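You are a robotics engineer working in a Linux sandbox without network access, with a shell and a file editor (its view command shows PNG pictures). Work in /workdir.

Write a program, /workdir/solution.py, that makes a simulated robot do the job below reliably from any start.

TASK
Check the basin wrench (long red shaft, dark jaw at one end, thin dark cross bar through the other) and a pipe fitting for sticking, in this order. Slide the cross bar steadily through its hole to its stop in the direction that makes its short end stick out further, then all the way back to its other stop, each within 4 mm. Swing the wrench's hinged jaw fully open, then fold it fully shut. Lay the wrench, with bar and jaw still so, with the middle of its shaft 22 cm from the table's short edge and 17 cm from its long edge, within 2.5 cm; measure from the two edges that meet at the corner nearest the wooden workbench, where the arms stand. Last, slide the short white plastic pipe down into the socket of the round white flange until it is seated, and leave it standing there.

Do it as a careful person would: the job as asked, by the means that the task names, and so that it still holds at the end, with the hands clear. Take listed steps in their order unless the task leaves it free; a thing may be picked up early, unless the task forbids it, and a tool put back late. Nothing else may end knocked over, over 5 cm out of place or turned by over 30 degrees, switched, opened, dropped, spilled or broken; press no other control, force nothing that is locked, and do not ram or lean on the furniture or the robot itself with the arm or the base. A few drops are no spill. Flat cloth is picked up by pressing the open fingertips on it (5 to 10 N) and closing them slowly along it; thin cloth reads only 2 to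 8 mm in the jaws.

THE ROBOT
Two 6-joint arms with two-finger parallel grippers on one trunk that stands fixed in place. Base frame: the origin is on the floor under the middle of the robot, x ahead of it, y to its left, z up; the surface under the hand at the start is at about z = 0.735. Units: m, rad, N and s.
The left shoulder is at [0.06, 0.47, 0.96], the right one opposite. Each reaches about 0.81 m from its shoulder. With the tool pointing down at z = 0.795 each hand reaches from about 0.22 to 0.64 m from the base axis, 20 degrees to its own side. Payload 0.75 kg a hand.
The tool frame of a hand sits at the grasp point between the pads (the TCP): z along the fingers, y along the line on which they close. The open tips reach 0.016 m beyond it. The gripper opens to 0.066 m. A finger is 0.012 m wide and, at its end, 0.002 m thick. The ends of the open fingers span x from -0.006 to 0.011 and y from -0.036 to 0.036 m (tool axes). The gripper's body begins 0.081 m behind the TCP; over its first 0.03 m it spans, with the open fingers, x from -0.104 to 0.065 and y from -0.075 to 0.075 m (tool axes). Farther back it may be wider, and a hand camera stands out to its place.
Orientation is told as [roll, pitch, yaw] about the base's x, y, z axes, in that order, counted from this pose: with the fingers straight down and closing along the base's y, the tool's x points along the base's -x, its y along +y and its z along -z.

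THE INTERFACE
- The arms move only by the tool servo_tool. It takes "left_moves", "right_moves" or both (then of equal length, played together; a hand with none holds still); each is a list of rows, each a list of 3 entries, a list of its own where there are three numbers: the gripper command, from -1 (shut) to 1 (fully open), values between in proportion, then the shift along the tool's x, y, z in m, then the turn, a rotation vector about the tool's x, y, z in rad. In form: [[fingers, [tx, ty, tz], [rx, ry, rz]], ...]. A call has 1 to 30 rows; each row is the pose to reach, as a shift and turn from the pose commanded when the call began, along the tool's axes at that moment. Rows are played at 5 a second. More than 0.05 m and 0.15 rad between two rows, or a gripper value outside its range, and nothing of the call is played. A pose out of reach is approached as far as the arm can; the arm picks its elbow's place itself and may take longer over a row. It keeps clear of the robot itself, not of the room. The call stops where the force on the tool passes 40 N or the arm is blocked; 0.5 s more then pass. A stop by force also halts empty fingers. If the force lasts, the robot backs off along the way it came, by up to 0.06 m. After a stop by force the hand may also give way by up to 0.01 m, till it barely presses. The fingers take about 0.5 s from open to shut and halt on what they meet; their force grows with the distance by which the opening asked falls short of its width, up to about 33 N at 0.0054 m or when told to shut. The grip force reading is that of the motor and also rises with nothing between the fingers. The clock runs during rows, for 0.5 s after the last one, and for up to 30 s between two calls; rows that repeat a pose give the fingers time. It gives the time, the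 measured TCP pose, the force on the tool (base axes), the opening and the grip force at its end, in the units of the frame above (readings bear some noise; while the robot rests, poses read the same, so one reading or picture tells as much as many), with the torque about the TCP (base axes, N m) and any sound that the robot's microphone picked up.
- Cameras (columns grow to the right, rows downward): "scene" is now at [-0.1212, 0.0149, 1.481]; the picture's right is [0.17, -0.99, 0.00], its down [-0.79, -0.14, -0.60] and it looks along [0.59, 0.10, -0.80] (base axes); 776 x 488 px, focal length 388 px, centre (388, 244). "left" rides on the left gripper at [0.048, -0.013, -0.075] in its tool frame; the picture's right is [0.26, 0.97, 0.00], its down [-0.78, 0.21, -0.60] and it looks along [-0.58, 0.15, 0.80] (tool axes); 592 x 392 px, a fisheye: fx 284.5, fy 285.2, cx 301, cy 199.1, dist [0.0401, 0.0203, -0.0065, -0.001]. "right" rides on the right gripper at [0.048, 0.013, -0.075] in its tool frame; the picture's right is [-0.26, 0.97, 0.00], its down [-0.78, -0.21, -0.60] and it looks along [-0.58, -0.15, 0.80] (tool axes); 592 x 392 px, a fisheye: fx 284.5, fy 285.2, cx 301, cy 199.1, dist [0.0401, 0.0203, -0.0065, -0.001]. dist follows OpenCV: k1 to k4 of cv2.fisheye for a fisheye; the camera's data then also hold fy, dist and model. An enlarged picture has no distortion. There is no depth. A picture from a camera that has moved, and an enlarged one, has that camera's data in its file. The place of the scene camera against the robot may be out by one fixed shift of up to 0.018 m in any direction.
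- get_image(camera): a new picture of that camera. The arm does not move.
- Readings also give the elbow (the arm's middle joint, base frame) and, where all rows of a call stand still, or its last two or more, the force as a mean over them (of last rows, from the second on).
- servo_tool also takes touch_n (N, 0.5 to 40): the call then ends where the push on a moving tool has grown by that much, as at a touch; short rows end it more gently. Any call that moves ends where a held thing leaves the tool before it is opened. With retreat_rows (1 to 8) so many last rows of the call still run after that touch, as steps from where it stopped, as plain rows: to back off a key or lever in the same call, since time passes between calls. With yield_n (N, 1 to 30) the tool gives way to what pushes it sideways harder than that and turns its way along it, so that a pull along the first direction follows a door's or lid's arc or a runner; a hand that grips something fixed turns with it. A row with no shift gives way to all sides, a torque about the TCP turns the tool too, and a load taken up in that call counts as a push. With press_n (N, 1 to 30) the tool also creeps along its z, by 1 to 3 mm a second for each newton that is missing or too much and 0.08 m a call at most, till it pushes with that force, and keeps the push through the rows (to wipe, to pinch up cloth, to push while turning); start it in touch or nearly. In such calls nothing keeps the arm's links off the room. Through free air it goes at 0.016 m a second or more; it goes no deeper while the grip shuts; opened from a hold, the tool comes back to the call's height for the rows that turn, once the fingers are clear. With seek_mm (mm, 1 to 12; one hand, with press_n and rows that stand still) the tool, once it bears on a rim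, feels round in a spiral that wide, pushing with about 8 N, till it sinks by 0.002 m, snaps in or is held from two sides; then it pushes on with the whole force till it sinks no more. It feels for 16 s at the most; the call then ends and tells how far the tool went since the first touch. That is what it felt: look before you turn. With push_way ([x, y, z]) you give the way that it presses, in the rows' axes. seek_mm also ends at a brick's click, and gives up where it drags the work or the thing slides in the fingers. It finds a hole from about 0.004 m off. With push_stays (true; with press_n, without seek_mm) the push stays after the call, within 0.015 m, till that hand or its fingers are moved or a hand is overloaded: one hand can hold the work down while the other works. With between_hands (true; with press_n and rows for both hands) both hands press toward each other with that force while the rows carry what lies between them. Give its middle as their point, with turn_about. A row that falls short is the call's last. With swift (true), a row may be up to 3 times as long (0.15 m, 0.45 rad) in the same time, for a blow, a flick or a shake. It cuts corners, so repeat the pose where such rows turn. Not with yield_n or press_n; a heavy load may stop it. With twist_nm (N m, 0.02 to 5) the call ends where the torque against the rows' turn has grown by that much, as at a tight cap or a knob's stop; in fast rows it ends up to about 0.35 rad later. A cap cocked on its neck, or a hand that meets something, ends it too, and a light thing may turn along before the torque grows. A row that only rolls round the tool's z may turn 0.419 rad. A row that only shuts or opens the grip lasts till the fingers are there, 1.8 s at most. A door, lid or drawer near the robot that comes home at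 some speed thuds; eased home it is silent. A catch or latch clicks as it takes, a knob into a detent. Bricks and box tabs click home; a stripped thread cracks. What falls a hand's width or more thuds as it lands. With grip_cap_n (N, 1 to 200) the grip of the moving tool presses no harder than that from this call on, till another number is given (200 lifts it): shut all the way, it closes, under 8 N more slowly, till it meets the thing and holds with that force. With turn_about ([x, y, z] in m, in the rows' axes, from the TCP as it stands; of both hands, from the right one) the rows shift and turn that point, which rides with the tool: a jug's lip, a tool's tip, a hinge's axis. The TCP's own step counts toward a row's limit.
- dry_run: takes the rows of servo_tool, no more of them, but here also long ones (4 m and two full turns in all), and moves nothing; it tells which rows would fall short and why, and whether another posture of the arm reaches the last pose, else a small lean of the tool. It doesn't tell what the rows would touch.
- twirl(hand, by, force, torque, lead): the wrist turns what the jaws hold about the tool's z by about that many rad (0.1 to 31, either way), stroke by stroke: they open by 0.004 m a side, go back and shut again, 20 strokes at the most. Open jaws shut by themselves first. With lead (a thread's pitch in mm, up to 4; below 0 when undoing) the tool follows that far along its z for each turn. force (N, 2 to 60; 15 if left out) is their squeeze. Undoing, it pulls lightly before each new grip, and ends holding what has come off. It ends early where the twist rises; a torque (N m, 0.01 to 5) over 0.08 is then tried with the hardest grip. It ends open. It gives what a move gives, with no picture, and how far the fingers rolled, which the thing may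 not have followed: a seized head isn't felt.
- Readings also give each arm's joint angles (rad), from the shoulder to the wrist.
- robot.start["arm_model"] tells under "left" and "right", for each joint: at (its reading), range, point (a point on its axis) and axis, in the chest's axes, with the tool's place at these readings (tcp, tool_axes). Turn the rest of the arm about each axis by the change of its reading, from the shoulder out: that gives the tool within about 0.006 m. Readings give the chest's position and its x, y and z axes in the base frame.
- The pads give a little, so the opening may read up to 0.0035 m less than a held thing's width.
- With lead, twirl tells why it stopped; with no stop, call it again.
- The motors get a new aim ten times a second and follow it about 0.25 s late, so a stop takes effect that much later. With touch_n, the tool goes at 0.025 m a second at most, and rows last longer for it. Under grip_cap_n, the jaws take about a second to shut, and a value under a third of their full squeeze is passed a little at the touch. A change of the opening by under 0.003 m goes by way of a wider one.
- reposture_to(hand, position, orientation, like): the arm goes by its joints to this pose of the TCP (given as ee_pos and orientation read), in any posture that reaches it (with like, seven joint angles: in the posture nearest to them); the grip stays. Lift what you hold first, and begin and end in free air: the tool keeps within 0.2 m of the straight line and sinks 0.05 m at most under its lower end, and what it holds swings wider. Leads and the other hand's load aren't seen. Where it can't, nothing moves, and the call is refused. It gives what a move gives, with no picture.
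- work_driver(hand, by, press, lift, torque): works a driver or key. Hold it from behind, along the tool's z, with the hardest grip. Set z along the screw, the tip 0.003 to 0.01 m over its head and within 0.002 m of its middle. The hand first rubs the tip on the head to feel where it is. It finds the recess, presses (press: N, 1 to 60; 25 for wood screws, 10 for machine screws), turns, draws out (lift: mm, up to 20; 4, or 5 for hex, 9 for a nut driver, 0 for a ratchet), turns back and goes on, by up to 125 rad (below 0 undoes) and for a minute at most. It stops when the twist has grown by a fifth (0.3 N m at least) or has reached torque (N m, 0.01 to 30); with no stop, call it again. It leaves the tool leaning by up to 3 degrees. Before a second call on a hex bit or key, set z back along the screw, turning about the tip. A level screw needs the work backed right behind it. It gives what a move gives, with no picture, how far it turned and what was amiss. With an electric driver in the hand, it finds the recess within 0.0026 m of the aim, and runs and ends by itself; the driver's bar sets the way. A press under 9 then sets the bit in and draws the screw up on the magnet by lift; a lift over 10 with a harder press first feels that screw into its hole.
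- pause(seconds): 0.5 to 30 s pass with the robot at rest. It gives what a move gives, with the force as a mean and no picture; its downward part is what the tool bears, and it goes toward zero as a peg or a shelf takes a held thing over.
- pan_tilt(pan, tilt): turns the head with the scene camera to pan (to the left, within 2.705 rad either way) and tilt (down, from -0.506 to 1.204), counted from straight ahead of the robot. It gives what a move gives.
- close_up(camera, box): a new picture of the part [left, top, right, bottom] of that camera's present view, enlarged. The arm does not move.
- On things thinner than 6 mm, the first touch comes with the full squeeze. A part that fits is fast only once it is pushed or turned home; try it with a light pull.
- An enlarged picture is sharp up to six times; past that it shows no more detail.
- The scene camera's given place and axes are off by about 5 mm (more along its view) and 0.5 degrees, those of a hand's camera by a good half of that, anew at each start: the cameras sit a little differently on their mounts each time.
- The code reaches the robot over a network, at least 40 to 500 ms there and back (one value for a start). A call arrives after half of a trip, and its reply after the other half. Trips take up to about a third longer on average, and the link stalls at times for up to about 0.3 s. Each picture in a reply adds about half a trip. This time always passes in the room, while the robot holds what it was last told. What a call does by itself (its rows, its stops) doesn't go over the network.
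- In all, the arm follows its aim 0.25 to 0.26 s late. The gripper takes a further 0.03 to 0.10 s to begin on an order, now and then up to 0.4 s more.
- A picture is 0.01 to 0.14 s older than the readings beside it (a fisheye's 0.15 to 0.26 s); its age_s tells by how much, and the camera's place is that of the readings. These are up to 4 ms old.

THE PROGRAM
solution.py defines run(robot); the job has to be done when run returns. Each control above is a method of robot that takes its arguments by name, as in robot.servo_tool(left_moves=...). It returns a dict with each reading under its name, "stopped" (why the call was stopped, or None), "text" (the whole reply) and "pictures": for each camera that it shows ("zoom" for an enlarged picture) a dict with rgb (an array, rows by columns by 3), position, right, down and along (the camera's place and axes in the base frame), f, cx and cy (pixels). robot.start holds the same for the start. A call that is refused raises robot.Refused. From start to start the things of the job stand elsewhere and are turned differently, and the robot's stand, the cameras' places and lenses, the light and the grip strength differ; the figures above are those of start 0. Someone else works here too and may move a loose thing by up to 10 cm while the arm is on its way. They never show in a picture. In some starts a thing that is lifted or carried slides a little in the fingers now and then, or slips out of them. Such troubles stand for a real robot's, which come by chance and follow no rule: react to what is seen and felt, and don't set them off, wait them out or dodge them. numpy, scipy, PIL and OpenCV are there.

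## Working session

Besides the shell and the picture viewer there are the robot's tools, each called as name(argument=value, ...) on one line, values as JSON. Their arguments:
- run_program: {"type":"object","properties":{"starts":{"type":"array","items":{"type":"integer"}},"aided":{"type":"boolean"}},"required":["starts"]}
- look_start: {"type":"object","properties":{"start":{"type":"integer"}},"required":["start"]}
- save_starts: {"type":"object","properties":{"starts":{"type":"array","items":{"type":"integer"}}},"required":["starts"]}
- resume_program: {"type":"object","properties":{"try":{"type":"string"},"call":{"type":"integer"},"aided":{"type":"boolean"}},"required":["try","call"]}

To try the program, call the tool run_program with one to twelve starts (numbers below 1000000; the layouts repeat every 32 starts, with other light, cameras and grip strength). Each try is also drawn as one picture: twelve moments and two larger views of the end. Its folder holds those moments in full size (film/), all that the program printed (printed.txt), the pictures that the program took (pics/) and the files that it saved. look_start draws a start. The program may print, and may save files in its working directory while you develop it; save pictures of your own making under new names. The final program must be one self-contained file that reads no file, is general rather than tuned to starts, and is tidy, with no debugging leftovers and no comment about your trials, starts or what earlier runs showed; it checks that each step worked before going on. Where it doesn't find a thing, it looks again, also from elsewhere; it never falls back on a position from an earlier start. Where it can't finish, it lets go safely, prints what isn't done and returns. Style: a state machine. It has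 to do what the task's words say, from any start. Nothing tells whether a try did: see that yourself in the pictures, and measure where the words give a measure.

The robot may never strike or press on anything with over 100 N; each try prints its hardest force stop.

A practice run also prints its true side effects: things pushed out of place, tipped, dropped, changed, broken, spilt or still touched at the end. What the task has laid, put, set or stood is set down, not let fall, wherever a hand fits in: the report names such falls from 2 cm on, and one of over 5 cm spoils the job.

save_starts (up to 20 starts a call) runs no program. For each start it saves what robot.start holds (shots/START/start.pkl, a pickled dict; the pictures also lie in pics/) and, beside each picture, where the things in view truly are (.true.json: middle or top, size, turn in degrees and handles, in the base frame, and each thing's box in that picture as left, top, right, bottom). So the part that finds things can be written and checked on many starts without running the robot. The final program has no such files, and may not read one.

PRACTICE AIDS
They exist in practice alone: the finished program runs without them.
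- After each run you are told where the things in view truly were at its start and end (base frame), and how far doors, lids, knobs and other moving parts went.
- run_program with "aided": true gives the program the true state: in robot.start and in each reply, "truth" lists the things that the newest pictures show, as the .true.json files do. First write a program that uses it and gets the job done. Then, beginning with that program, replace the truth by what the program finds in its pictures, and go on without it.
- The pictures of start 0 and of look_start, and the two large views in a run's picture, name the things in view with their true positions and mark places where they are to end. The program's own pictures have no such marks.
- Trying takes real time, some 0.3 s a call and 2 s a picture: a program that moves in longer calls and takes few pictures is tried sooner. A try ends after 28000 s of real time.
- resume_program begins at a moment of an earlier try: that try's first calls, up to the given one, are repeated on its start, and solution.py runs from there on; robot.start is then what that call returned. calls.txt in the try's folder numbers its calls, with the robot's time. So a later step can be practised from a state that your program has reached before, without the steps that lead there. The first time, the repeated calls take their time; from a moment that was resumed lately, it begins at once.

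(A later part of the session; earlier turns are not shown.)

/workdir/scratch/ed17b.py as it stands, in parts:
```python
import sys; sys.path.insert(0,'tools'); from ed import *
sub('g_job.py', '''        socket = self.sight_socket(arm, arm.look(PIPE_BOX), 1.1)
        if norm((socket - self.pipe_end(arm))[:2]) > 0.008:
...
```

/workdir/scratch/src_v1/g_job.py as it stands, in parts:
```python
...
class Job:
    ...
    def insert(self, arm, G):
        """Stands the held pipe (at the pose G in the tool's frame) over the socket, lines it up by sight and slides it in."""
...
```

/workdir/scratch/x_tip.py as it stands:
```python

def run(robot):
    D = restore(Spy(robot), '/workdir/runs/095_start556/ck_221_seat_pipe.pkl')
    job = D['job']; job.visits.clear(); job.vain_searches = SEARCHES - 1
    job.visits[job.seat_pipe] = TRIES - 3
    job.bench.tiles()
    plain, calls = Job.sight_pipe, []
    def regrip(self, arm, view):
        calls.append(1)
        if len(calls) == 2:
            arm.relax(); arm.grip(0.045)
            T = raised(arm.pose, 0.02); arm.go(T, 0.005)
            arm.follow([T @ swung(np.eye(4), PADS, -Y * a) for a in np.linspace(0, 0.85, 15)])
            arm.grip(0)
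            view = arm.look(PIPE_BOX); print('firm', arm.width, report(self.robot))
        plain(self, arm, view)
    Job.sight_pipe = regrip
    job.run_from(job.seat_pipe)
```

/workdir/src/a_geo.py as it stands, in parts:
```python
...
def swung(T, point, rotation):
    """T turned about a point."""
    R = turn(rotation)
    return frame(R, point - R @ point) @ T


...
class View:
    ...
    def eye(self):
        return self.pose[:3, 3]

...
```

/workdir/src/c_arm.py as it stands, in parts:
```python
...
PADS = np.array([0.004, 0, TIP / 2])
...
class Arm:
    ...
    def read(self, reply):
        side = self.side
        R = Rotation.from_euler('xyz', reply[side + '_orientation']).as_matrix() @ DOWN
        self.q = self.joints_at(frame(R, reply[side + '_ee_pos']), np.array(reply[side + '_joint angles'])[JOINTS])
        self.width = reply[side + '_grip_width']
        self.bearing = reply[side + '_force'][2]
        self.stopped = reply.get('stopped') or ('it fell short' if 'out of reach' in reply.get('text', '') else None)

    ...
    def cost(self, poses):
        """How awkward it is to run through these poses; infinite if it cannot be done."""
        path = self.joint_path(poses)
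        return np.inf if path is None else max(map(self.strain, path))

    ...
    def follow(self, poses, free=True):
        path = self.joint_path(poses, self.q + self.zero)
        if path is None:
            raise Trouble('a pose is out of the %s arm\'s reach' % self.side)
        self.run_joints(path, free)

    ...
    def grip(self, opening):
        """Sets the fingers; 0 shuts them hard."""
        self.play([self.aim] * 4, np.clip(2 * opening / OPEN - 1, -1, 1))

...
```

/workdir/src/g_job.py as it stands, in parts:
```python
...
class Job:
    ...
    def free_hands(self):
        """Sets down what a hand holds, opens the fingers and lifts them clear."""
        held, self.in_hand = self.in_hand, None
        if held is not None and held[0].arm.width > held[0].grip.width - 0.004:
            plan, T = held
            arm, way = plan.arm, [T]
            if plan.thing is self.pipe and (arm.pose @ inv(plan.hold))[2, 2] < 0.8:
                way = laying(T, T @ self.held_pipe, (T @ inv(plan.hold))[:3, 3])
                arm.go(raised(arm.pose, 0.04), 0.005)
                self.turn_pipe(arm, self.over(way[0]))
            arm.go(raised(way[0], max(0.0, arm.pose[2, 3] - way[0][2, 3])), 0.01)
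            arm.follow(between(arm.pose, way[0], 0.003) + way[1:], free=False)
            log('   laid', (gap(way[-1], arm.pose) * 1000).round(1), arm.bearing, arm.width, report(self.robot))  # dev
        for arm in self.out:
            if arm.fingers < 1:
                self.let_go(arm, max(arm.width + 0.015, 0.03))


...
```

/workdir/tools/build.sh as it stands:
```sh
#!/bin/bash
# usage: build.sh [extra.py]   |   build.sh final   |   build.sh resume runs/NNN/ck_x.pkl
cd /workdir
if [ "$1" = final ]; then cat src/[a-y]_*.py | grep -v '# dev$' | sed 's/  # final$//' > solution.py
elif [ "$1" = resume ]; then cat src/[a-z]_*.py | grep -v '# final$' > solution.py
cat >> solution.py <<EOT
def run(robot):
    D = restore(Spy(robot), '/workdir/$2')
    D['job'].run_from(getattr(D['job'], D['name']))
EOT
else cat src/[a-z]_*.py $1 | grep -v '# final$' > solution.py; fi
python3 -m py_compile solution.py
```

```bash
cd /workdir; grep -E "^(==|Trouble|loose|firm|The job|Not)|pipe \[|laid|home" runs/099_*/out.txt | cut -c1-190
```

```text
== seat_pipe W 407,35,745 y8 t0 | 0.0004 | 0.0 | P 387,-59,745 y123 t91 | F 501,-68,751 y-131 t0
   track white pipe [(0.16, 0.9, [0.0, 2.0, 0.0, 2.0])]
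== find_socket W 407,35,745 y8 t0 | 0.0004 | 0.0 | P 521,-67,838 y-87 t91 | F 501,-68,751 y-131 t0
   pipe [ 1.3  0.3  1.4  8.8 11.2] 0.99
== enter_socket W 407,35,745 y8 t0 | 0.0004 | 0.0 | P 521,-66,838 y-72 t90 | F 501,-68,751 y-131 t0
== push_home W 407,35,745 y8 t0 | 0.0004 | 0.0 | P 522,-63,815 y-169 t90 | F 510,-66,751 y-131 t0
Trouble: a pose is out of the right arm's reach
== recover W 407,35,745 y8 t0 | 0.0004 | 0.0 | P 510,-65,796 y-165 t90 | F 510,-65,751 y-131 t0
Trouble: the right arm was stopped: stopped in row 25 (right hand): the force on the tool passed its limit at 40 N (the readings are from after the stop); the commanded pose is now the measu
== recover W 407,35,745 y8 t0 | 0.0004 | 0.0 | P 453,-56,796 y-18 t90 | F 455,-57,751 y-149 t0
== calibrate W 407,35,745 y8 t0 | 0.0004 | 0.0 | P 455,-57,796 y176 t90 | F 455,-57,751 y-149 t0
== survey W 407,35,745 y8 t0 | 0.0004 | 0.0 | P 455,-57,796 y176 t90 | F 455,-57,751 y-149 t0
== check_all W 407,35,745 y8 t0 | 0.0004 | 0.0 | P 455,-57,796 y176 t90 | F 455,-57,751 y-149 t0
The job is done.
```

```bash
cd /workdir; python3 - <<'E'
import sys; sys.path.insert(0,'tools'); from ed import *
sub('g_job.py', '''        if held is not None and held[0].arm.width > held[0].grip.width - 0.004:
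            plan, T = held
''', '''        if plan is not None and plan.arm.fingers == -1 and plan.arm.width > plan.grip.width - 0.004:
''')
sub('g_job.py', '''        held, self.in_hand = self.in_hand, None
''', '''        plan, T = self.in_hand or (None, None)
        self.in_hand = None
''')
s=open('scratch/x_tip.py').read()
s=s.replace("arm.follow([T @ swung(np.eye(4), PADS, -Y * a) for a in np.linspace(0, 0.85, 15)])","arm.follow([P for a in np.linspace(0, 0.85, 18) for P in [T @ swung(np.eye(4), PADS, -Y * a)] if arm.cost([P]) < 1])")
open('scratch/x_tip.py','w').write(s)
E
tools/build.sh scratch/x_tip.py
```

```text
(no output)
```

resume_program(try="095_start556", call=221, aided=true)

```text
start 556: the program ran to its end; ended at 566 s after 88 calls; force stops 0; side effects: none; picture: runs/100_start556/film.png
truly, at the start (base frame, m): wrench cross bar middle [0.241, 0.063, 0.744], slid to 0.008 (shut 0.0, open 0.03); wrench jaw middle [0.46, 0.229, 0.746], turned to 0.2 degrees (shut 0.0, open 60.0); basin wrench middle [0.352, 0.134, 0.745], turned 46.0 degrees; white pipe stub middle [0.351, -0.069, 0.746], turned 53.0 degrees; socket flange middle [0.501, -0.068, 0.751], turned -131.0 degrees; bagged supply tube middle [0.379, 0.251, 0.745], turned 43.0 degrees; brad box middle [0.604, 0.317, 0.746], turned 108.0 degrees; large roller wheel middle [0.537, 0.104, 0.747], turned to 0.7 degrees (shut 0.0, open 360.0); solder spool middle [0.681, 0.29, 0.756], turned 5.0 degrees; spline roller middle [0.625, 0.099, 0.747], turned -3.0 degrees; torpedo level middle [0.683, 0.198, 0.747], turned 136.0 degrees; large screwdriver middle [0.639, 0.158, 0.748], turned 153.0 degrees; rubber eraser block middle [0.552, -0.177, 0.747],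 turned 35.0 degrees; midget wrench pouch middle [0.622, 0.021, 0.738], turned 44.0 degrees
truly, at the end (base frame, m): wrench cross bar middle [0.275, 0.055, 0.744], slid to 0.0004 (shut 0.0, open 0.03); wrench jaw middle [0.552, 0.042, 0.746], turned to 0.0 degrees (shut 0.0, open 60.0); basin wrench middle [0.407, 0.035, 0.745], turned 8.0 degrees; folding table top [0.778, -0.141, 0.735], turned -45.0 degrees; white pipe stub middle [0.513, -0.061, 0.796], turned -172.0 degrees; socket flange middle [0.513, -0.061, 0.751], turned -128.0 degrees; bagged supply tube middle [0.379, 0.251, 0.745], turned 43.0 degrees
truly, parts that move: wrench cross bar slides from 0 (shut) to 30 (open) mm: 8 at the start, 0.4 to 8 on the way, 0.4 at the end; wrench jaw turns from 0 (shut) to 60 (open) degrees: 0.2 at the start, 0 to 0.2 on the way, 0 at the end; large roller wheel turns from 0 (shut) to 360 (open) degrees: 0.7 at the start, 0.7 to 0.7 on the way, 0.7 at the end; left tool box latch turns from 0 (shut) to 100 (open) degrees: 84 at the start, 84 to 84 on the way, 84 at the end
firm 0.0204 W 407,35,745 y8 t0 | 0.0004 | 0.0 | P 510,-63,796 y-142 t90 | F 510,-63,751 y-129 t0
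Trouble: the pipe has tipped in the fingers
The job is done.
```

```bash
cd /workdir; grep -E "^(==|Trouble|loose|firm|The job|Not)|pipe \[|laid|home" runs/100_*/out.txt | cut -c1-190
```

```text
== seat_pipe W 407,35,745 y8 t0 | 0.0004 | 0.0 | P 387,-59,745 y123 t91 | F 501,-68,751 y-131 t0
   track white pipe [(0.15, 0.9, [0.0, 1.0, 0.0, 2.0])]
== find_socket W 407,35,745 y8 t0 | 0.0004 | 0.0 | P 521,-66,838 y-89 t91 | F 501,-68,751 y-131 t0
   pipe [ 1.2  0.4  1.4  8.4 15. ] 0.99
== enter_socket W 407,35,745 y8 t0 | 0.0004 | 0.0 | P 521,-65,839 y-77 t91 | F 501,-68,751 y-131 t0
== push_home W 407,35,745 y8 t0 | 0.0004 | 0.0 | P 522,-63,815 y-167 t90 | F 510,-65,751 y-129 t0
firm 0.0204 W 407,35,745 y8 t0 | 0.0004 | 0.0 | P 510,-63,796 y-142 t90 | F 510,-63,751 y-129 t0
   pipe [ 17.8   0.4  -0.7 687.3   7.8] 0.81
Trouble: the pipe has tipped in the fingers
== recover W 407,35,745 y8 t0 | 0.0004 | 0.0 | P 510,-63,796 y-142 t90 | F 510,-63,751 y-129 t0
   laid [ 1.4  0.7  2.5  4.3 -2.2  1.8] 8.1 0.0204 W 407,35,745 y8 t0 | 0.0004 | 0.0 | P 388,-56,746 y124 t85 | F 510,-64,751 y-129 t0
== calibrate W 407,35,745 y8 t0 | 0.0004 | 0.0 | P 389,-55,745 y124 t91 | F 510,-64,751 y-129 t0
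== survey W 407,35,745 y8 t0 | 0.0004 | 0.0 | P 389,-55,745 y124 t91 | F 510,-64,751 y-129 t0
   track white pipe [(0.49, 0.88, [2.0, 2.0, 0.0, 6.0])]
== seat_pipe W 407,35,745 y8 t0 | 0.0004 | 0.0 | P 389,-55,745 y124 t91 | F 510,-64,751 y-129 t0
   track white pipe [(0.27, 0.91, [0.0, 1.0, 0.0, 3.0])]
== find_socket W 407,35,745 y8 t0 | 0.0004 | 0.0 | P 528,-58,838 y163 t90 | F 510,-64,751 y-129 t0
   pipe [1.3 0.3 1.2 0.  2.7] 0.98
== enter_socket W 407,35,745 y8 t0 | 0.0004 | 0.0 | P 528,-57,838 y172 t90 | F 510,-64,751 y-129 t0
== push_home W 407,35,745 y8 t0 | 0.0004 | 0.0 | P 525,-60,816 y-161 t94 | F 512,-64,751 y-128 t0
   pipe [ 0.1 -0.1 -1.2  0.  -2.8] 0.92
   home [-0.8 -0.6  0.9]
== check_all W 407,35,745 y8 t0 | 0.0004 | 0.0 | P 513,-61,796 y-172 t90 | F 513,-61,751 y-128 t0
The job is done.
```

```bash
cd /workdir; tools/build.sh final; python3 tools/unused.py; cp solution.py scratch/final_v17.py; rm -rf scratch/src_v17; cp -r src scratch/src_v17; diff scratch/final_v16.py solution.py | grep '^>' | cut -c3-170
```

```text
unused {}
undefined ['trouble']
local unused merit {'view'}
local unused adopt {'views'}
local unused merit {'view'}
local unused on_table {'yaws'}
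195     L = np.log(cv2.GaussianBlur(rgb.astype(np.float32), (0, 0), 1.0) + 6)
480         """How far the hand keeps from the robot's stand and the arm's own foot."""
613             pixels = np.sign(pixels) * softness * np.sqrt(np.log1p((pixels / softness) ** 2))
657     keep = np.flatnonzero(ok)[::max(1, int(ok.sum()) // 80)]
658     return a[keep], b[keep]
726         L = np.log(rgb + 6.0) - np.log(white + 6.0)
901         L = np.log(rgb + 6.0) - np.log(white + 6.0)
966         dimness = np.log(view.white + 6).mean() / BRIGHT_SLOPE - np.median(light.max(1))
1022         L = np.log(rgb + 6.0) - np.log(white + 6.0)
1052     """The logarithm of a view's colours against its white, laid on the map, and which cells it shows."""
1054     return (np.log(rgb + 6.0) - np.log(view.white + 6.0)).astype(np.float32), shown
1220         """How far discs (x, y, the height of their bottom, radius) keep from the clutter."""
1232         """How far points must keep over the table to pass the tall things; it falls off steeply beside them."""
1610             marks = [(thing, thing.x) for thing in (self.wrench, self.flange) if bench.confirm(thing)]
1617             self.line_up(arm, views, [thing for thing, x in marks if bench.confirm(thing) and norm((thing.x - x)[:2]) < 0.003])
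1843         """Tells, and keeps in mind, whether the scene camera shows the pipe seated."""
longest line 144
    def hull(self, points):
        """The pixels that a convex body with these corners covers."""
        return cv2.fillConvexPoly(np.zeros(self.rgb.shape[:2], np.uint8), cv2.convexHull(self.project(points).astype(np.int32)), 1)

        corners = np.vstack([WEDGE, KNUCKLE]) + Y * self.width / 2
        mask = np.max([view.hull(apply(view.pose @ inv(self.mount), corners * [1, side, 1])) for side in (-1, 1)], 0)
        self.last_held = None
def table_map(view):
    """The logarithm of a view's colours against its white, laid on the map, and which cells it shows."""
    rgb, shown = view.from_above(MAP_MIDDLE, MAP_CELLS, MAP_CELL, TABLE)
    return (np.log(rgb + 6.0) - np.log(view.white + 6.0)).astype(np.float32), shown


        self.whole = self.middles = self.last_tiles = self.goal = None
        self.last_tiles = [self.look(middle, (0.25, 0.3)) for middle in self.middles]
        return self.last_tiles
    def haunts(self, thing):
        """A test of the places where a thing may lie. Once a hand has held it, that is the place of that grip
        or one where the table has looked different since."""
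        if thing.last_held is None:
            return self.on_table
        x, tiles = thing.last_held
        seen, changed = np.zeros((2, 2 * MAP_CELLS + 1, 2 * MAP_CELLS + 1), np.uint8)
        for pair in zip(tiles, self.last_tiles):
            (before, shown), (now, _) = map(table_map, pair)
            seen |= shown
            changed |= shown & (np.abs(now - before).max(2) > 0.1)
        near = signed_distance(large(changed, 0.0002) | (seen == 0)) < 0.025

        def allowed(places, yaws):
            c, r = np.moveaxis(self.cells(places), -1, 0)
            return self.on_table(places, yaws) & (near[r, c] | (norm(places - x[:2]) < 0.025))

        return allowed

    def find(self, thing, views, middles, radius, margin=0.0, allowed=None):
                 for score, fit in thing.sightings([view], middle, radius, allowed=allowed or self.on_table)]
            L, shown = table_map(view)
def laying(T, held, place):
    """The tool's poses, turned as T is, that lay the pipe flat with its middle at a place; held is the pipe's pose at T.
    Its lower end touches first, and stays put while a tipped pipe turns back in the fingers."""
    axis = held[:3, 0] * np.copysign(PIPE_LENGTH / 2, -held[2, 0])
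    level, pads = unit(axis * [1, 1, 0]), apply(T, PADS)
    tilt = np.arctan2(-axis[2], axis @ level)
    return [shifted(T, place + level * PIPE_LENGTH / 2 + turn(np.cross(level, Z) * a) @ (pads - held[:3, 3] - axis) - pads)
            for a in np.linspace(0, tilt, int(tilt / 0.04) + 2)]


SEAT_SLACK = (0.009, 0.009, 0.016)
TRIES, SEARCHES = 7, 4
        self.vain_searches = 0
            if self.visits[state] > TRIES * (4 if state in (self.survey, self.recover) else 1) or self.vain_searches >= SEARCHES:
        view = arm.look(PIPE_BOX)
        self.sight_pipe(arm, view)
        socket = self.sight_socket(arm, view, 1.1)
        if norm((socket + Z * PLATE_TOP - self.pipe_end(arm)) / SEAT_SLACK) > 1:
        allowed = bench.haunts(thing)
        if bench.confirm(thing) or (bench.find(thing, tiles, bench.middles, 0.25, 0, allowed) and bench.confirm(thing)):
                if bench.find(thing, views[-1:], [target], 0.14, 0.1, allowed):
        thing.placed = bench.find(thing, views, middles, 0.14, 0, allowed)
            self.vain_searches += 1
        plan.thing.last_held = plan.thing.x, self.bench.last_tiles
        pale = self.pipe.paint(cv2.blur(view.rgb, (3, 3)), view.white)
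        def fits(alongs, depths, tilts, play):
            """Rank, merit and fit from each start. Clutter gives edges anywhere, so the outline must also be filled with white."""
            for along, depth, tilt in itertools.product(alongs, depths, tilts):
                fit = Fit([view], Pipe.bodies, poses, [along, 0, depth, tilt, 0], [0.003, 0.0006, 0.002, play, 0.01], FINE_REACHES[1:])
                merit = fit.support() * min(1.0, cv2.mean(pale, view.hull(apply(poses(fit.x)[0], PIPE_SKIN)) * ~view.blind)[0] / 0.85)
                yield merit - 0.4 * min(abs(fit.x[3]), 0.3) - 3 * abs(fit.x[0]), merit, fit

        found = [*fits(np.arange(-7, 8) * 0.002, [0], [0], 0), *fits(np.arange(-4, 5) * 0.003, [0], np.linspace(-0.65, 0.65, 14), 0.03)]
        if max(map(first_of, found)) < 0.75:
            found += fits(np.arange(-2, 8) * 0.004, (-0.002, -0.006), np.arange(16) * 0.1, 0.03)
        _, merit, best = max(found, key=first_of)
        if merit < 0.55 or not self.holds(self.in_hand[0]):
        plan, T = self.in_hand or (None, None)
        self.in_hand = None
        if plan is not None and plan.arm.fingers == -1 and plan.arm.width > plan.grip.width - 0.004:
            arm, way = plan.arm, [T]
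                way = laying(T, T @ self.held_pipe, (T @ inv(plan.hold))[:3, 3])
                self.turn_pipe(arm, self.over(way[0]))
            arm.go(raised(way[0], max(0.0, arm.pose[2, 3] - way[0][2, 3])), 0.01)
            arm.follow(between(arm.pose, way[0], 0.003) + way[1:], free=False)
```

run_program(starts=[565,566,567,568,569,570,571,572,573,574,575,576])

```text
start 565: the program ran to its end; ended at 484 s after 259 calls; force stops 0; side effects: none; picture: runs/101_start565/film.png
truly, at the start (base frame, m): wrench cross bar middle [0.278, 0.013, 0.744], slid to 0.008 (shut 0.0, open 0.03); wrench jaw middle [0.497, 0.18, 0.746], turned to 0.2 degrees (shut 0.0, open 60.0); basin wrench middle [0.388, 0.085, 0.745], turned 46.0 degrees; white pipe stub middle [0.397, -0.049, 0.746], turned -57.0 degrees; socket flange middle [0.472, 0.022, 0.751], turned -38.0 degrees; brad box middle [0.604, 0.317, 0.746], turned 108.0 degrees; bagged supply tube middle [0.379, 0.251, 0.745], turned 43.0 degrees; solder spool middle [0.681, 0.29, 0.756], turned 5.0 degrees; large roller wheel middle [0.537, 0.104, 0.747], turned to 0.7 degrees (shut 0.0, open 360.0); torpedo level middle [0.683, 0.198, 0.747], turned 136.0 degrees; spline roller middle [0.625, 0.099, 0.747], turned -3.0 degrees; bagged drain plug middle [0.765, 0.209, 0.775], turned -45.0 degrees; rubber stopper middle [0.574, -0.202, 0.746], turned 45.0 degrees; large screwdriver middle [0.639, 0.158, 0.748], turned 153.0 degrees; steel coupler middle [0.604, -0.177, 0.744], turned 45.0 degrees; midget wrench pouch middle [0.622, 0.021, 0.738], turned 44.0 degrees
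truly, at the end (base frame, m): wrench cross bar middle [0.325, -0.049, 0.744], slid to 0.0001 (shut 0.0, open 0.03); wrench jaw middle [0.494, 0.17, 0.746], turned to -0.0 degrees (shut 0.0, open 60.0); basin wrench middle [0.418, 0.047, 0.745], turned 63.0 degrees; white pipe stub middle [0.475, 0.015, 0.796], turned -104.0 degrees; socket flange middle [0.475, 0.015, 0.751], turned -40.0 degrees; bagged supply tube middle [0.379, 0.251, 0.745], turned 43.0 degrees
truly, parts that move: wrench cross bar slides from 0 (shut) to 30 (open) mm: 8 at the start, -0 to 30 on the way, 0.1 at the end; wrench jaw turns from 0 (shut) to 60 (open) degrees: 0.2 at the start, 0 to 60 on the way, -0 at the end; large roller wheel turns from 0 (shut) to 360 (open) degrees: 0.7 at the start, 0.7 to 0.7 on the way, 0.7 at the end; small roller wheel turns from 0 (shut) to 360 (open) degrees: 0.4 at the start, 0.4 to 0.4 on the way, 0.4 at the end
Trouble: the basin wrench is not where it was
The job is done.

start 566: the program ran to its end; ended at 464 s after 255 calls; force stops 0; side effects: none; picture: runs/101_start566/film.png
truly, at the start (base frame, m): wrench cross bar middle [0.231, 0.05, 0.744], slid to 0.008 (shut 0.0, open 0.03); wrench jaw middle [0.45, 0.217, 0.746], turned to 0.2 degrees (shut 0.0, open 60.0); basin wrench middle [0.342, 0.121, 0.745], turned 46.0 degrees; white pipe stub middle [0.523, -0.075, 0.746], turned 51.0 degrees; socket flange middle [0.395, -0.008, 0.751], turned 43.0 degrees; bagged supply tube middle [0.379, 0.251, 0.745], turned 43.0 degrees; rubber eraser block middle [0.552, -0.177, 0.747], turned 35.0 degrees; large roller wheel middle [0.537, 0.104, 0.747], turned to 0.7 degrees (shut 0.0, open 360.0); square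 key middle [0.58, -0.175, 0.742], turned -56.0 degrees; rubber stopper middle [0.574, -0.202, 0.746], turned 45.0 degrees; carpenter pencil middle [0.604, -0.139, 0.741], turned 27.0 degrees; brass slug middle [0.6, -0.157, 0.741], turned 45.0 degrees; steel coupler middle [0.604, -0.177, 0.744], turned 45.0 degrees; rubber washer middle [0.623, -0.156, 0.74], turned 45.0 degrees; midget wrench pouch middle [0.622, 0.021, 0.738], turned 44.0 degrees; large socket middle [0.636, -0.143, 0.748], turned 45.0 degrees
truly, at the end (base frame, m): wrench cross bar middle [0.437, -0.092, 0.744], slid to 0.0004 (shut 0.0, open 0.03); wrench jaw middle [0.365, 0.176, 0.746], turned to 2.0 degrees (shut 0.0, open 60.0); basin wrench middle [0.416, 0.041, 0.745], turned 116.0 degrees; white pipe stub middle [0.373, -0.02, 0.796], turned -5.0 degrees; socket flange middle [0.373, -0.02, 0.751], turned 42.0 degrees; bagged supply tube middle [0.377, 0.253, 0.745], turned 42.0 degrees
truly, parts that move: wrench cross bar slides from 0 (shut) to 30 (open) mm: 8 at the start, -0 to 30 on the way, 0.4 at the end; wrench jaw turns from 0 (shut) to 60 (open) degrees: 0.2 at the start, -0 to 60 on the way, 2 at the end; large roller wheel turns from 0 (shut) to 360 (open) degrees: 0.7 at the start, 0.7 to 0.7 on the way, 0.7 at the end; small roller wheel turns from 0 (shut) to 360 (open) degrees: 0.4 at the start, 0.4 to 0.4 on the way, 0.4 at the end
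Trouble: the basin wrench does not lie still
The job is done.

start 567: the program ran to its end; ended at 352 s after 182 calls; force stops 0; side effects: none; picture: runs/101_start567/film.png
truly, at the start (base frame, m): wrench cross bar middle [0.265, -0.001, 0.744], slid to 0.008 (shut 0.0, open 0.03); wrench jaw middle [0.484, 0.166, 0.746], turned to 0.2 degrees (shut 0.0, open 60.0); basin wrench middle [0.376, 0.07, 0.745], turned 46.0 degrees; white pipe stub middle [0.455, -0.091, 0.746], turned -57.0 degrees; socket flange middle [0.511, 0.026, 0.751], turned -45.0 degrees; bagged supply tube middle [0.379, 0.251, 0.745], turned 43.0 degrees; rubber eraser block middle [0.552, -0.177, 0.747], turned 35.0 degrees; brad box middle [0.604, 0.317, 0.746], turned 108.0 degrees; square key middle [0.58, -0.175, 0.742], turned -56.0 degrees; rubber stopper middle [0.574, -0.202, 0.746], turned 45.0 degrees; dark nut middle [0.588, -0.166, 0.741], turned 45.0 degrees; brass slug middle [0.6, -0.157, 0.741], turned 45.0 degrees; carpenter pencil middle [0.604, -0.139, 0.741], turned 27.0 degrees; steel coupler middle [0.604, -0.177, 0.744], turned 45.0 degrees; rubber washer middle [0.623, -0.156, 0.74], turned 45.0 degrees; large socket middle [0.636, -0.143, 0.748], turned 45.0 degrees
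truly, at the end (base frame, m): wrench cross bar middle [0.351, -0.075, 0.744], slid to 0.0 (shut 0.0, open 0.03); wrench jaw middle [0.457, 0.18, 0.746], turned to -0.0 degrees (shut 0.0, open 60.0); basin wrench middle [0.415, 0.042, 0.745], turned 78.0 degrees; folding table top [0.778, -0.141, 0.735], turned -45.0 degrees; white pipe stub middle [0.513, 0.024, 0.796], turned -153.0 degrees; socket flange middle [0.513, 0.024, 0.751], turned -44.0 degrees; bagged supply tube middle [0.379, 0.251, 0.745], turned 43.0 degrees
truly, parts that move: wrench cross bar slides from 0 (shut) to 30 (open) mm: 8 at the start, -0 to 30 on the way, 0 at the end; wrench jaw turns from 0 (shut) to 60 (open) degrees: 0.2 at the start, -0 to 60 on the way, -0 at the end; large roller wheel turns from 0 (shut) to 360 (open) degrees: 0.7 at the start, 0.7 to 0.7 on the way, 0.7 at the end; small roller wheel turns from 0 (shut) to 360 (open) degrees: 0.4 at the start, 0.4 to 0.4 on the way, 0.4 at the end
The job is done.

start 568: the program ran to its end; ended at 433 s after 255 calls; force stops 0; side effects: none; picture: runs/101_start568/film.png
truly, at the start (base frame, m): wrench cross bar middle [0.318, 0.072, 0.744], slid to 0.008 (shut 0.0, open 0.03); wrench jaw middle [0.537, 0.238, 0.746], turned to 0.1 degrees (shut 0.0, open 60.0); basin wrench middle [0.429, 0.143, 0.745], turned 46.0 degrees; white pipe stub middle [0.451, -0.12, 0.746], turned -146.0 degrees; socket flange middle [0.46, 0.031, 0.751], turned -84.0 degrees; bagged supply tube middle [0.379, 0.251, 0.745], turned 43.0 degrees; brad box middle [0.604, 0.317, 0.746], turned 108.0 degrees; large roller wheel middle [0.537, 0.104, 0.747], turned to 0.7 degrees (shut 0.0, open 360.0);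 rubber eraser block middle [0.552, -0.177, 0.747], turned 35.0 degrees; square key middle [0.58, -0.175, 0.742], turned -56.0 degrees; rubber stopper middle [0.574, -0.202, 0.746], turned 45.0 degrees; carpenter pencil middle [0.604, -0.139, 0.741], turned 27.0 degrees; brass slug middle [0.6, -0.157, 0.741], turned 45.0 degrees; steel coupler middle [0.604, -0.177, 0.744], turned 45.0 degrees; midget wrench pouch middle [0.622, 0.021, 0.738], turned 44.0 degrees; solder spool middle [0.681, 0.29, 0.756], turned 5.0 degrees
truly, at the end (base frame, m): wrench cross bar middle [0.336, -0.056, 0.744], slid to 0.0 (shut 0.0, open 0.03); wrench jaw middle [0.477, 0.182, 0.746], turned to 0.0 degrees (shut 0.0, open 60.0); basin wrench middle [0.416, 0.052, 0.745], turned 70.0 degrees; folding table top [0.778, -0.141, 0.735], turned -45.0 degrees; white pipe stub middle [0.494, 0.052, 0.796], turned 59.0 degrees; socket flange middle [0.494, 0.052, 0.751], turned -82.0 degrees; bagged supply tube middle [0.379, 0.251, 0.745], turned 43.0 degrees
truly, parts that move: wrench cross bar slides from 0 (shut) to 30 (open) mm: 8 at the start, -0 to 30 on the way, 0 at the end; wrench jaw turns from 0 (shut) to 60 (open) degrees: 0.1 at the start, 0 to 60 on the way, 0 at the end; large roller wheel turns from 0 (shut) to 360 (open) degrees: 0.7 at the start, 0.7 to 0.7 on the way, 0.7 at the end; small roller wheel turns from 0 (shut) to 360 (open) degrees: 0.4 at the start, 0.4 to 0.4 on the way, 0.4 at the end
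Trouble: the fingers came down on something
The job is done.

start 569: the program ran to its end; ended at 399 s after 180 calls; force stops 0; side effects: none; picture: runs/101_start569/film.png
truly, at the start (base frame, m): wrench cross bar middle [0.267, 0.055, 0.744], slid to 0.008 (shut 0.0, open 0.03); wrench jaw middle [0.486, 0.222, 0.746], turned to 0.2 degrees (shut 0.0, open 60.0); basin wrench middle [0.377, 0.127, 0.745], turned 46.0 degrees; white pipe stub middle [0.403, -0.055, 0.746], turned 77.0 degrees; socket flange middle [0.511, 0.026, 0.751], turned -45.0 degrees; bagged supply tube middle [0.379, 0.251, 0.745], turned 43.0 degrees; brad box middle [0.604, 0.317, 0.746], turned 108.0 degrees; solder spool middle [0.681, 0.29, 0.756], turned 5.0 degrees; large roller wheel middle [0.537, 0.104, 0.747], turned to 0.7 degrees (shut 0.0, open 360.0); rubber stopper middle [0.574, -0.202, 0.746], turned 45.0 degrees; torpedo level middle [0.683, 0.198, 0.747], turned 136.0 degrees; steel coupler middle [0.604, -0.177, 0.744], turned 45.0 degrees; midget wrench pouch middle [0.622, 0.021, 0.738], turned 44.0 degrees; spline roller middle [0.625, 0.099, 0.747], turned -3.0 degrees; large socket middle [0.636, -0.143, 0.748], turned 45.0 degrees; bagged drain plug middle [0.765, 0.209, 0.775], turned -45.0 degrees
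truly, at the end (base frame, m): wrench cross bar middle [0.308, -0.035, 0.744], slid to 0.0002 (shut 0.0, open 0.03); wrench jaw middle [0.511, 0.153, 0.746], turned to 0.0 degrees (shut 0.0, open 60.0); basin wrench middle [0.415, 0.045, 0.745], turned 54.0 degrees; folding table top [0.778, -0.141, 0.735], turned -45.0 degrees; white pipe stub middle [0.511, 0.023, 0.796], turned 65.0 degrees; socket flange middle [0.511, 0.023, 0.751], turned -44.0 degrees; bagged supply tube middle [0.379, 0.251, 0.745], turned 43.0 degrees
truly, parts that move: wrench cross bar slides from 0 (shut) to 30 (open) mm: 8 at the start, -0 to 30 on the way, 0.2 at the end; wrench jaw turns from 0 (shut) to 60 (open) degrees: 0.2 at the start, 0 to 60 on the way, 0 at the end; large roller wheel turns from 0 (shut) to 360 (open) degrees: 0.7 at the start, 0.7 to 0.7 on the way, 0.7 at the end; small roller wheel turns from 0 (shut) to 360 (open) degrees: 0.4 at the start, 0.4 to 0.4 on the way, 0.4 at the end
The job is done.

start 570: the program ran to its end; ended at 501 s after 243 calls; force stops 0; side effects: none; picture: runs/101_start570/film.png
truly, at the start (base frame, m): wrench cross bar middle [0.27, -0.003, 0.744], slid to 0.008 (shut 0.0, open 0.03); wrench jaw middle [0.489, 0.164, 0.746], turned to 0.2 degrees (shut 0.0, open 60.0); basin wrench middle [0.381, 0.068, 0.745], turned 46.0 degrees; white pipe stub middle [0.4, -0.071, 0.746], turned -3.0 degrees; socket flange middle [0.481, 0.016, 0.751], turned 45.0 degrees; bagged supply tube middle [0.379, 0.251, 0.745], turned 43.0 degrees; rubber eraser block middle [0.552, -0.177, 0.747], turned 35.0 degrees; large roller wheel middle [0.537, 0.104, 0.747], turned to 0.7 degrees (shut 0.0, open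 360.0); square key middle [0.58, -0.175, 0.742], turned -56.0 degrees; brad box middle [0.604, 0.317, 0.746], turned 108.0 degrees; rubber stopper middle [0.574, -0.202, 0.746], turned 45.0 degrees; carpenter pencil middle [0.604, -0.139, 0.741], turned 27.0 degrees; brass slug middle [0.6, -0.157, 0.741], turned 45.0 degrees; steel coupler middle [0.604, -0.177, 0.744], turned 45.0 degrees; midget wrench pouch middle [0.622, 0.021, 0.738], turned 44.0 degrees; rubber washer middle [0.623, -0.156, 0.74], turned 45.0 degrees
truly, at the end (base frame, m): wrench cross bar middle [0.301, -0.027, 0.744], slid to 0.0004 (shut 0.0, open 0.03); wrench jaw middle [0.511, 0.153, 0.746], turned to 0.0 degrees (shut 0.0, open 60.0); basin wrench middle [0.411, 0.049, 0.745], turned 51.0 degrees; folding table top [0.778, -0.141, 0.735], turned -45.0 degrees; white pipe stub middle [0.479, 0.015, 0.796], turned -68.0 degrees; socket flange middle [0.479, 0.015, 0.751], turned 45.0 degrees; bagged supply tube middle [0.379, 0.251, 0.745], turned 43.0 degrees
truly, parts that move: wrench cross bar slides from 0 (shut) to 30 (open) mm: 8 at the start, -0 to 30 on the way, 0.4 at the end; wrench jaw turns from 0 (shut) to 60 (open) degrees: 0.2 at the start, -0 to 60 on the way, 0 at the end; large roller wheel turns from 0 (shut) to 360 (open) degrees: 0.7 at the start, 0.7 to 0.7 on the way, 0.7 at the end; small roller wheel turns from 0 (shut) to 360 (open) degrees: 0.4 at the start, 0.4 to 0.4 on the way, 0.4 at the end; left tool box latch turns from 0 (shut) to 100 (open) degrees: 84 at the start, 84 to 84 on the way, 84 at the end
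Trouble: the fingers missed the basin wrench
The job is done.

start 571: the program ran to its end; ended at 388 s after 203 calls; force stops 0; side effects: none; picture: runs/101_start571/film.png
truly, at the start (base frame, m): wrench cross bar middle [0.305, 0.022, 0.744], slid to 0.008 (shut 0.0, open 0.03); wrench jaw middle [0.524, 0.189, 0.746], turned to 0.2 degrees (shut 0.0, open 60.0); basin wrench middle [0.416, 0.094, 0.745], turned 46.0 degrees; white pipe stub middle [0.422, -0.142, 0.746], turned 41.0 degrees; socket flange middle [0.489, -0.041, 0.751], turned 138.0 degrees; bagged supply tube middle [0.379, 0.251, 0.745], turned 43.0 degrees; rubber eraser block middle [0.552, -0.177, 0.747], turned 35.0 degrees; large roller wheel middle [0.537, 0.104, 0.747], turned to 0.7 degrees (shut 0.0, open 360.0); square key middle [0.58, -0.175, 0.742], turned -56.0 degrees; rubber stopper middle [0.574, -0.202, 0.746], turned 45.0 degrees; brad box middle [0.604, 0.317, 0.746], turned 108.0 degrees; carpenter pencil middle [0.604, -0.139, 0.741], turned 27.0 degrees; brass slug middle [0.6, -0.157, 0.741], turned 45.0 degrees; steel coupler middle [0.604, -0.177, 0.744], turned 45.0 degrees; rubber washer middle [0.623, -0.156, 0.74], turned 45.0 degrees; large socket middle [0.636, -0.143, 0.748], turned 45.0 degrees
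truly, at the end (base frame, m): wrench cross bar middle [0.386, -0.092, 0.744], slid to 0.0003 (shut 0.0, open 0.03); wrench jaw middle [0.421, 0.183, 0.746], turned to 0.1 degrees (shut 0.0, open 60.0); basin wrench middle [0.417, 0.038, 0.745], turned 93.0 degrees; folding table top [0.778, -0.141, 0.735], turned -45.0 degrees; white pipe stub middle [0.49, -0.038, 0.796], turned -82.0 degrees; socket flange middle [0.49, -0.038, 0.751], turned 137.0 degrees; bagged supply tube middle [0.379, 0.251, 0.745], turned 43.0 degrees
truly, parts that move: wrench cross bar slides from 0 (shut) to 30 (open) mm: 8 at the start, -0 to 30 on the way, 0.3 at the end; wrench jaw turns from 0 (shut) to 60 (open) degrees: 0.2 at the start, -0 to 60 on the way, 0.1 at the end; large roller wheel turns from 0 (shut) to 360 (open) degrees: 0.7 at the start, 0.7 to 0.7 on the way, 0.7 at the end; small roller wheel turns from 0 (shut) to 360 (open) degrees: 0.4 at the start, 0.4 to 0.4 on the way, 0.4 at the end; left tool box latch turns from 0 (shut) to 100 (open) degrees: 84 at the start, 84 to 84 on the way, 84 at the end
The job is done.

start 572: the program ran to its end; ended at 376 s after 182 calls; force stops 0; side effects: none; picture: runs/101_start572/film.png
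truly, at the start (base frame, m): wrench cross bar middle [0.298, 0.47, 0.744], slid to 0.008 (shut 0.0, open 0.03); wrench jaw middle [0.571, 0.433, 0.746], turned to 0.2 degrees (shut 0.0, open 60.0); basin wrench middle [0.427, 0.442, 0.745], turned 1.0 degrees; folding table top [0.55, -0.05, 0.735], turned -90.0 degrees; white pipe stub middle [0.297, 0.299, 0.746], turned -49.0 degrees; socket flange middle [0.461, 0.283, 0.751], turned -166.0 degrees; rubber stopper middle [0.363, 0.051, 0.746], turned 0.0 degrees; rubber eraser block middle [0.365, 0.084, 0.747], turned -10.0 degrees; square key middle [0.386, 0.066, 0.742], turned -101.0 degrees; steel coupler middle [0.402, 0.048, 0.744], turned 0.0 degrees; dark nut middle [0.398, 0.067, 0.741], turned 0.0 degrees; brass slug middle [0.414, 0.065, 0.741], turned 0.0 degrees; wooden dowel middle [0.392, -0.041, 0.741], turned -2.0 degrees; green cap middle [0.374, -0.069, 0.744], turned 0.0 degrees; rubber washer middle [0.43, 0.05, 0.74], turned 0.0 degrees; carpenter pencil middle [0.429, 0.075, 0.741], turned -18.0 degrees
truly, at the end (base frame, m): wrench cross bar middle [0.293, 0.359, 0.744], slid to 0.0006 (shut 0.0, open 0.03); wrench jaw middle [0.569, 0.343, 0.746], turned to -0.0 degrees (shut 0.0, open 60.0); basin wrench middle [0.425, 0.338, 0.745], turned 7.0 degrees; folding table top [0.55, -0.05, 0.735], turned -90.0 degrees; white pipe stub middle [0.465, 0.281, 0.796], turned -147.0 degrees; socket flange middle [0.465, 0.281, 0.751], turned -166.0 degrees; right tool box latch middle [0.307, -0.531, 0.924], turned to 84.0 degrees (shut 0.0, open 100.0); braided connector middle [0.427, -0.444, 0.816], turned -90.0 degrees; copper pipe middle [0.449, -0.469, 0.803], turned 4.0 degrees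; oil tin cap middle [0.441, -0.59, 0.787], turned 100.0 degrees; hand cleaner jar middle [0.485, -0.522, 0.791], turned 119.0 degrees; tool box middle [0.477, -0.383, 0.834], turned -90.0 degrees; cutting oil tin middle [0.477, -0.584, 0.787], turned 100.0 degrees; primer can cap middle [0.556, -0.495, 0.856], turned 0.0 degrees; ferrule pack middle [0.467, -0.424, 0.801], turned -102.0 degrees; brass plug middle [0.461, -0.489, 0.77], turned 0.0 degrees
truly, parts that move: wrench cross bar slides from 0 (shut) to 30 (open) mm: 8 at the start, -0 to 30 on the way, 0.6 at the end; wrench jaw turns from 0 (shut) to 60 (open) degrees: 0.2 at the start, -0 to 60 on the way, -0 at the end; right tool box latch turns from 0 (shut) to 100 (open) degrees: 84 at the start, 84 to 84 on the way, 84 at the end; left tool box latch turns from 0 (shut) to 100 (open) degrees: 84 at the start, 84 to 84 on the way, 84 at the end; large roller wheel turns from 0 (shut) to 360 (open) degrees: 0.7 at the start, 0.7 to 0.7 on the way, 0.7 at the end; small roller wheel turns from 0 (shut) to 360 (open) degrees: 0.4 at the start, 0.4 to 0.4 on the way, 0.4 at the end
Trouble: something near the basin wrench has been moved
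The job is done.

start 573: the program ran to its end; ended at 466 s after 236 calls; force stops 0; side effects: none; picture: runs/101_start573/film.png
truly, at the start (base frame, m): wrench cross bar middle [0.251, 0.031, 0.744], slid to 0.008 (shut 0.0, open 0.03); wrench jaw middle [0.47, 0.198, 0.746], turned to 0.2 degrees (shut 0.0, open 60.0); basin wrench middle [0.362, 0.103, 0.745], turned 46.0 degrees; white pipe stub middle [0.355, -0.075, 0.746], turned 178.0 degrees; socket flange middle [0.462, 0.016, 0.751], turned 108.0 degrees; bagged supply tube middle [0.379, 0.251, 0.745], turned 43.0 degrees; brad box middle [0.604, 0.317, 0.746], turned 108.0 degrees; solder spool middle [0.681, 0.29, 0.756], turned 5.0 degrees; large roller wheel middle [0.537, 0.104, 0.747], turned to 0.7 degrees (shut 0.0, open 360.0); torpedo level middle [0.683, 0.198, 0.747], turned 136.0 degrees; rubber eraser block middle [0.552, -0.177, 0.747], turned 35.0 degrees; spline roller middle [0.625, 0.099, 0.747], turned -3.0 degrees; bagged drain plug middle [0.765, 0.209, 0.775], turned -45.0 degrees; large screwdriver middle [0.639, 0.158, 0.748], turned 153.0 degrees; rubber stopper middle [0.574, -0.202, 0.746], turned 45.0 degrees; carpenter pencil middle [0.604, -0.139, 0.741], turned 27.0 degrees
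truly, at the end (base frame, m): wrench cross bar middle [0.3, -0.011, 0.744], slid to 0.0001 (shut 0.0, open 0.03); wrench jaw middle [0.524, 0.151, 0.746], turned to 0.0 degrees (shut 0.0, open 60.0); basin wrench middle [0.416, 0.055, 0.745], turned 47.0 degrees; folding table top [0.778, -0.141, 0.735], turned -45.0 degrees; white pipe stub middle [0.465, 0.017, 0.796], turned 160.0 degrees; socket flange middle [0.465, 0.017, 0.751], turned 107.0 degrees; bagged supply tube middle [0.379, 0.251, 0.745], turned 43.0 degrees
truly, parts that move: wrench cross bar slides from 0 (shut) to 30 (open) mm: 8 at the start, -0 to 30 on the way, 0.1 at the end; wrench jaw turns from 0 (shut) to 60 (open) degrees: 0.2 at the start, -0 to 60 on the way, 0 at the end; large roller wheel turns from 0 (shut) to 360 (open) degrees: 0.7 at the start, 0.7 to 0.7 on the way, 0.7 at the end; small roller wheel turns from 0 (shut) to 360 (open) degrees: 0.4 at the start, 0.4 to 0.4 on the way, 0.4 at the end
Trouble: something near the basin wrench has been moved
Trouble: the pipe has tipped in the fingers
The job is done.

start 574: the program ran to its end; ended at 336 s after 182 calls; force stops 0; side effects: none; picture: runs/101_start574/film.png
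truly, at the start (base frame, m): wrench cross bar middle [0.245, 0.032, 0.744], slid to 0.008 (shut 0.0, open 0.03); wrench jaw middle [0.464, 0.199, 0.746], turned to 0.2 degrees (shut 0.0, open 60.0); basin wrench middle [0.355, 0.104, 0.745], turned 46.0 degrees; white pipe stub middle [0.382, -0.068, 0.746], turned 14.0 degrees; socket flange middle [0.476, 0.062, 0.751], turned -45.0 degrees; brad box middle [0.569, 0.353, 0.746], turned 108.0 degrees; bagged supply tube middle [0.344, 0.286, 0.745], turned 43.0 degrees; solder spool middle [0.645, 0.325, 0.756], turned 5.0 degrees; rubber eraser block middle [0.517, -0.142, 0.747], turned 35.0 degrees; square key middle [0.544, -0.14, 0.742], turned -56.0 degrees; rubber stopper middle [0.539, -0.167, 0.746], turned 45.0 degrees; dark nut middle [0.552, -0.13, 0.741], turned 45.0 degrees; large roller wheel middle [0.501, 0.14, 0.747], turned to 0.7 degrees (shut 0.0, open 360.0); torpedo level middle [0.647, 0.234, 0.747], turned 136.0 degrees; carpenter pencil middle [0.569, -0.103, 0.741], turned 27.0 degrees; brass slug middle [0.565, -0.121, 0.741], turned 45.0 degrees
truly, at the end (base frame, m): wrench cross bar middle [0.276, -0.011, 0.744], slid to 0.0001 (shut 0.0, open 0.03); wrench jaw middle [0.47, 0.187, 0.746], turned to 0.0 degrees (shut 0.0, open 60.0); basin wrench middle [0.38, 0.074, 0.745], turned 56.0 degrees; folding table top [0.743, -0.106, 0.735], turned -45.0 degrees; white pipe stub middle [0.475, 0.065, 0.796], turned -59.0 degrees; socket flange middle [0.474, 0.065, 0.751], turned -46.0 degrees; bagged supply tube middle [0.344, 0.286, 0.745], turned 43.0 degrees; left tool box latch middle [0.701, -0.408, 0.924], turned to 84.0 degrees (shut 0.0, open 100.0)
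truly, parts that move: wrench cross bar slides from 0 (shut) to 30 (open) mm: 8 at the start, -0 to 30 on the way, 0.1 at the end; wrench jaw turns from 0 (shut) to 60 (open) degrees: 0.2 at the start, -0 to 60 on the way, 0 at the end; large roller wheel turns from 0 (shut) to 360 (open) degrees: 0.7 at the start, 0.7 to 0.7 on the way, 0.7 at the end; left tool box latch turns from 0 (shut) to 100 (open) degrees: 84 at the start, 84 to 84 on the way, 84 at the end; small roller wheel turns from 0 (shut) to 360 (open) degrees: 0.4 at the start, 0.4 to 0.4 on the way, 0.4 at the end
The job is done.

start 575: the program ran to its end; ended at 353 s after 184 calls; force stops 0; side effects: none; picture: runs/101_start575/film.png
truly, at the start (base frame, m): wrench cross bar middle [0.284, 0.058, 0.744], slid to 0.008 (shut 0.0, open 0.03); wrench jaw middle [0.503, 0.224, 0.746], turned to 0.2 degrees (shut 0.0, open 60.0); basin wrench middle [0.395, 0.129, 0.745], turned 46.0 degrees; white pipe stub middle [0.494, -0.069, 0.746], turned -35.0 degrees; socket flange middle [0.511, 0.026, 0.751], turned -45.0 degrees; bagged supply tube middle [0.379, 0.251, 0.745], turned 43.0 degrees; brad box middle [0.604, 0.317, 0.746], turned 108.0 degrees; large roller wheel middle [0.537, 0.104, 0.747], turned to 0.7 degrees (shut 0.0, open 360.0); rubber eraser block middle [0.552, -0.177, 0.747], turned 35.0 degrees; square key middle [0.58, -0.175, 0.742], turned -56.0 degrees; carpenter pencil middle [0.604, -0.139, 0.741], turned 27.0 degrees; rubber stopper middle [0.574, -0.202, 0.746], turned 45.0 degrees; brass slug middle [0.6, -0.157, 0.741], turned 45.0 degrees; midget wrench pouch middle [0.622, 0.021, 0.738], turned 44.0 degrees; steel coupler middle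 [0.604, -0.177, 0.744], turned 45.0 degrees; solder spool middle [0.681, 0.29, 0.756], turned 5.0 degrees
truly, at the end (base frame, m): wrench cross bar middle [0.309, -0.036, 0.744], slid to 0.0 (shut 0.0, open 0.03); wrench jaw middle [0.512, 0.151, 0.746], turned to 0.6 degrees (shut 0.0, open 60.0); basin wrench middle [0.416, 0.043, 0.745], turned 53.0 degrees; white pipe stub middle [0.511, 0.025, 0.796], turned -152.0 degrees; socket flange middle [0.511, 0.025, 0.751], turned -43.0 degrees; bagged supply tube middle [0.379, 0.251, 0.745], turned 43.0 degrees
truly, parts that move: wrench cross bar slides from 0 (shut) to 30 (open) mm: 8 at the start, -0 to 30 on the way, 0 at the end; wrench jaw turns from 0 (shut) to 60 (open) degrees: 0.2 at the start, 0.1 to 60 on the way, 0.6 at the end; large roller wheel turns from 0 (shut) to 360 (open) degrees: 0.7 at the start, 0.7 to 0.7 on the way, 0.7 at the end; small roller wheel turns from 0 (shut) to 360 (open) degrees: 0.4 at the start, 0.4 to 0.4 on the way, 0.4 at the end
The job is done.

start 576: the program ran to its end; ended at 449 s after 252 calls; force stops 0; side effects: none; picture: runs/101_start576/film.png
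truly, at the start (base frame, m): wrench cross bar middle [0.262, -0.024, 0.744], slid to 0.008 (shut 0.0, open 0.03); wrench jaw middle [0.481, 0.143, 0.746], turned to 0.2 degrees (shut 0.0, open 60.0); basin wrench middle [0.373, 0.048, 0.745], turned 46.0 degrees; white pipe stub middle [0.425, -0.033, 0.746], turned -32.0 degrees; socket flange middle [0.511, 0.027, 0.751], turned -45.0 degrees; rubber eraser block middle [0.552, -0.177, 0.747], turned 35.0 degrees; square key middle [0.58, -0.175, 0.742], turned -56.0 degrees; rubber stopper middle [0.574, -0.202, 0.746], turned 45.0 degrees; dark nut middle [0.588, -0.165, 0.741], turned 45.0 degrees; brass slug middle [0.6, -0.156, 0.741], turned 45.0 degrees; carpenter pencil middle [0.604, -0.139, 0.741], turned 27.0 degrees; steel coupler middle [0.604, -0.176, 0.744], turned 45.0 degrees; bagged supply tube middle [0.379, 0.251, 0.745], turned 43.0 degrees; rubber washer middle [0.623, -0.155, 0.74], turned 45.0 degrees; large socket middle [0.637, -0.143, 0.748], turned 45.0 degrees; large roller wheel middle [0.537, 0.104, 0.747], turned to 0.7 degrees (shut 0.0, open 360.0)
truly, at the end (base frame, m): wrench cross bar middle [0.442, -0.093, 0.744], slid to 0.0005 (shut 0.0, open 0.03); wrench jaw middle [0.365, 0.173, 0.746], turned to 0.4 degrees (shut 0.0, open 60.0); basin wrench middle [0.418, 0.039, 0.745], turned 117.0 degrees; white pipe stub middle [0.509, 0.027, 0.796], turned -106.0 degrees; socket flange middle [0.509, 0.027, 0.751], turned -46.0 degrees; bagged supply tube middle [0.379, 0.251, 0.745], turned 43.0 degrees
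truly, parts that move: wrench cross bar slides from 0 (shut) to 30 (open) mm: 8 at the start, -0 to 30 on the way, 0.5 at the end; wrench jaw turns from 0 (shut) to 60 (open) degrees: 0.2 at the start, 0 to 60 on the way, 0.4 at the end; large roller wheel turns from 0 (shut) to 360 (open) degrees: 0.7 at the start, 0.7 to 0.7 on the way, 0.7 at the end; small roller wheel turns from 0 (shut) to 360 (open) degrees: 0.4 at the start, 0.4 to 0.4 on the way, 0.4 at the end
Trouble: the fingers missed the basin wrench
The job is done.
```

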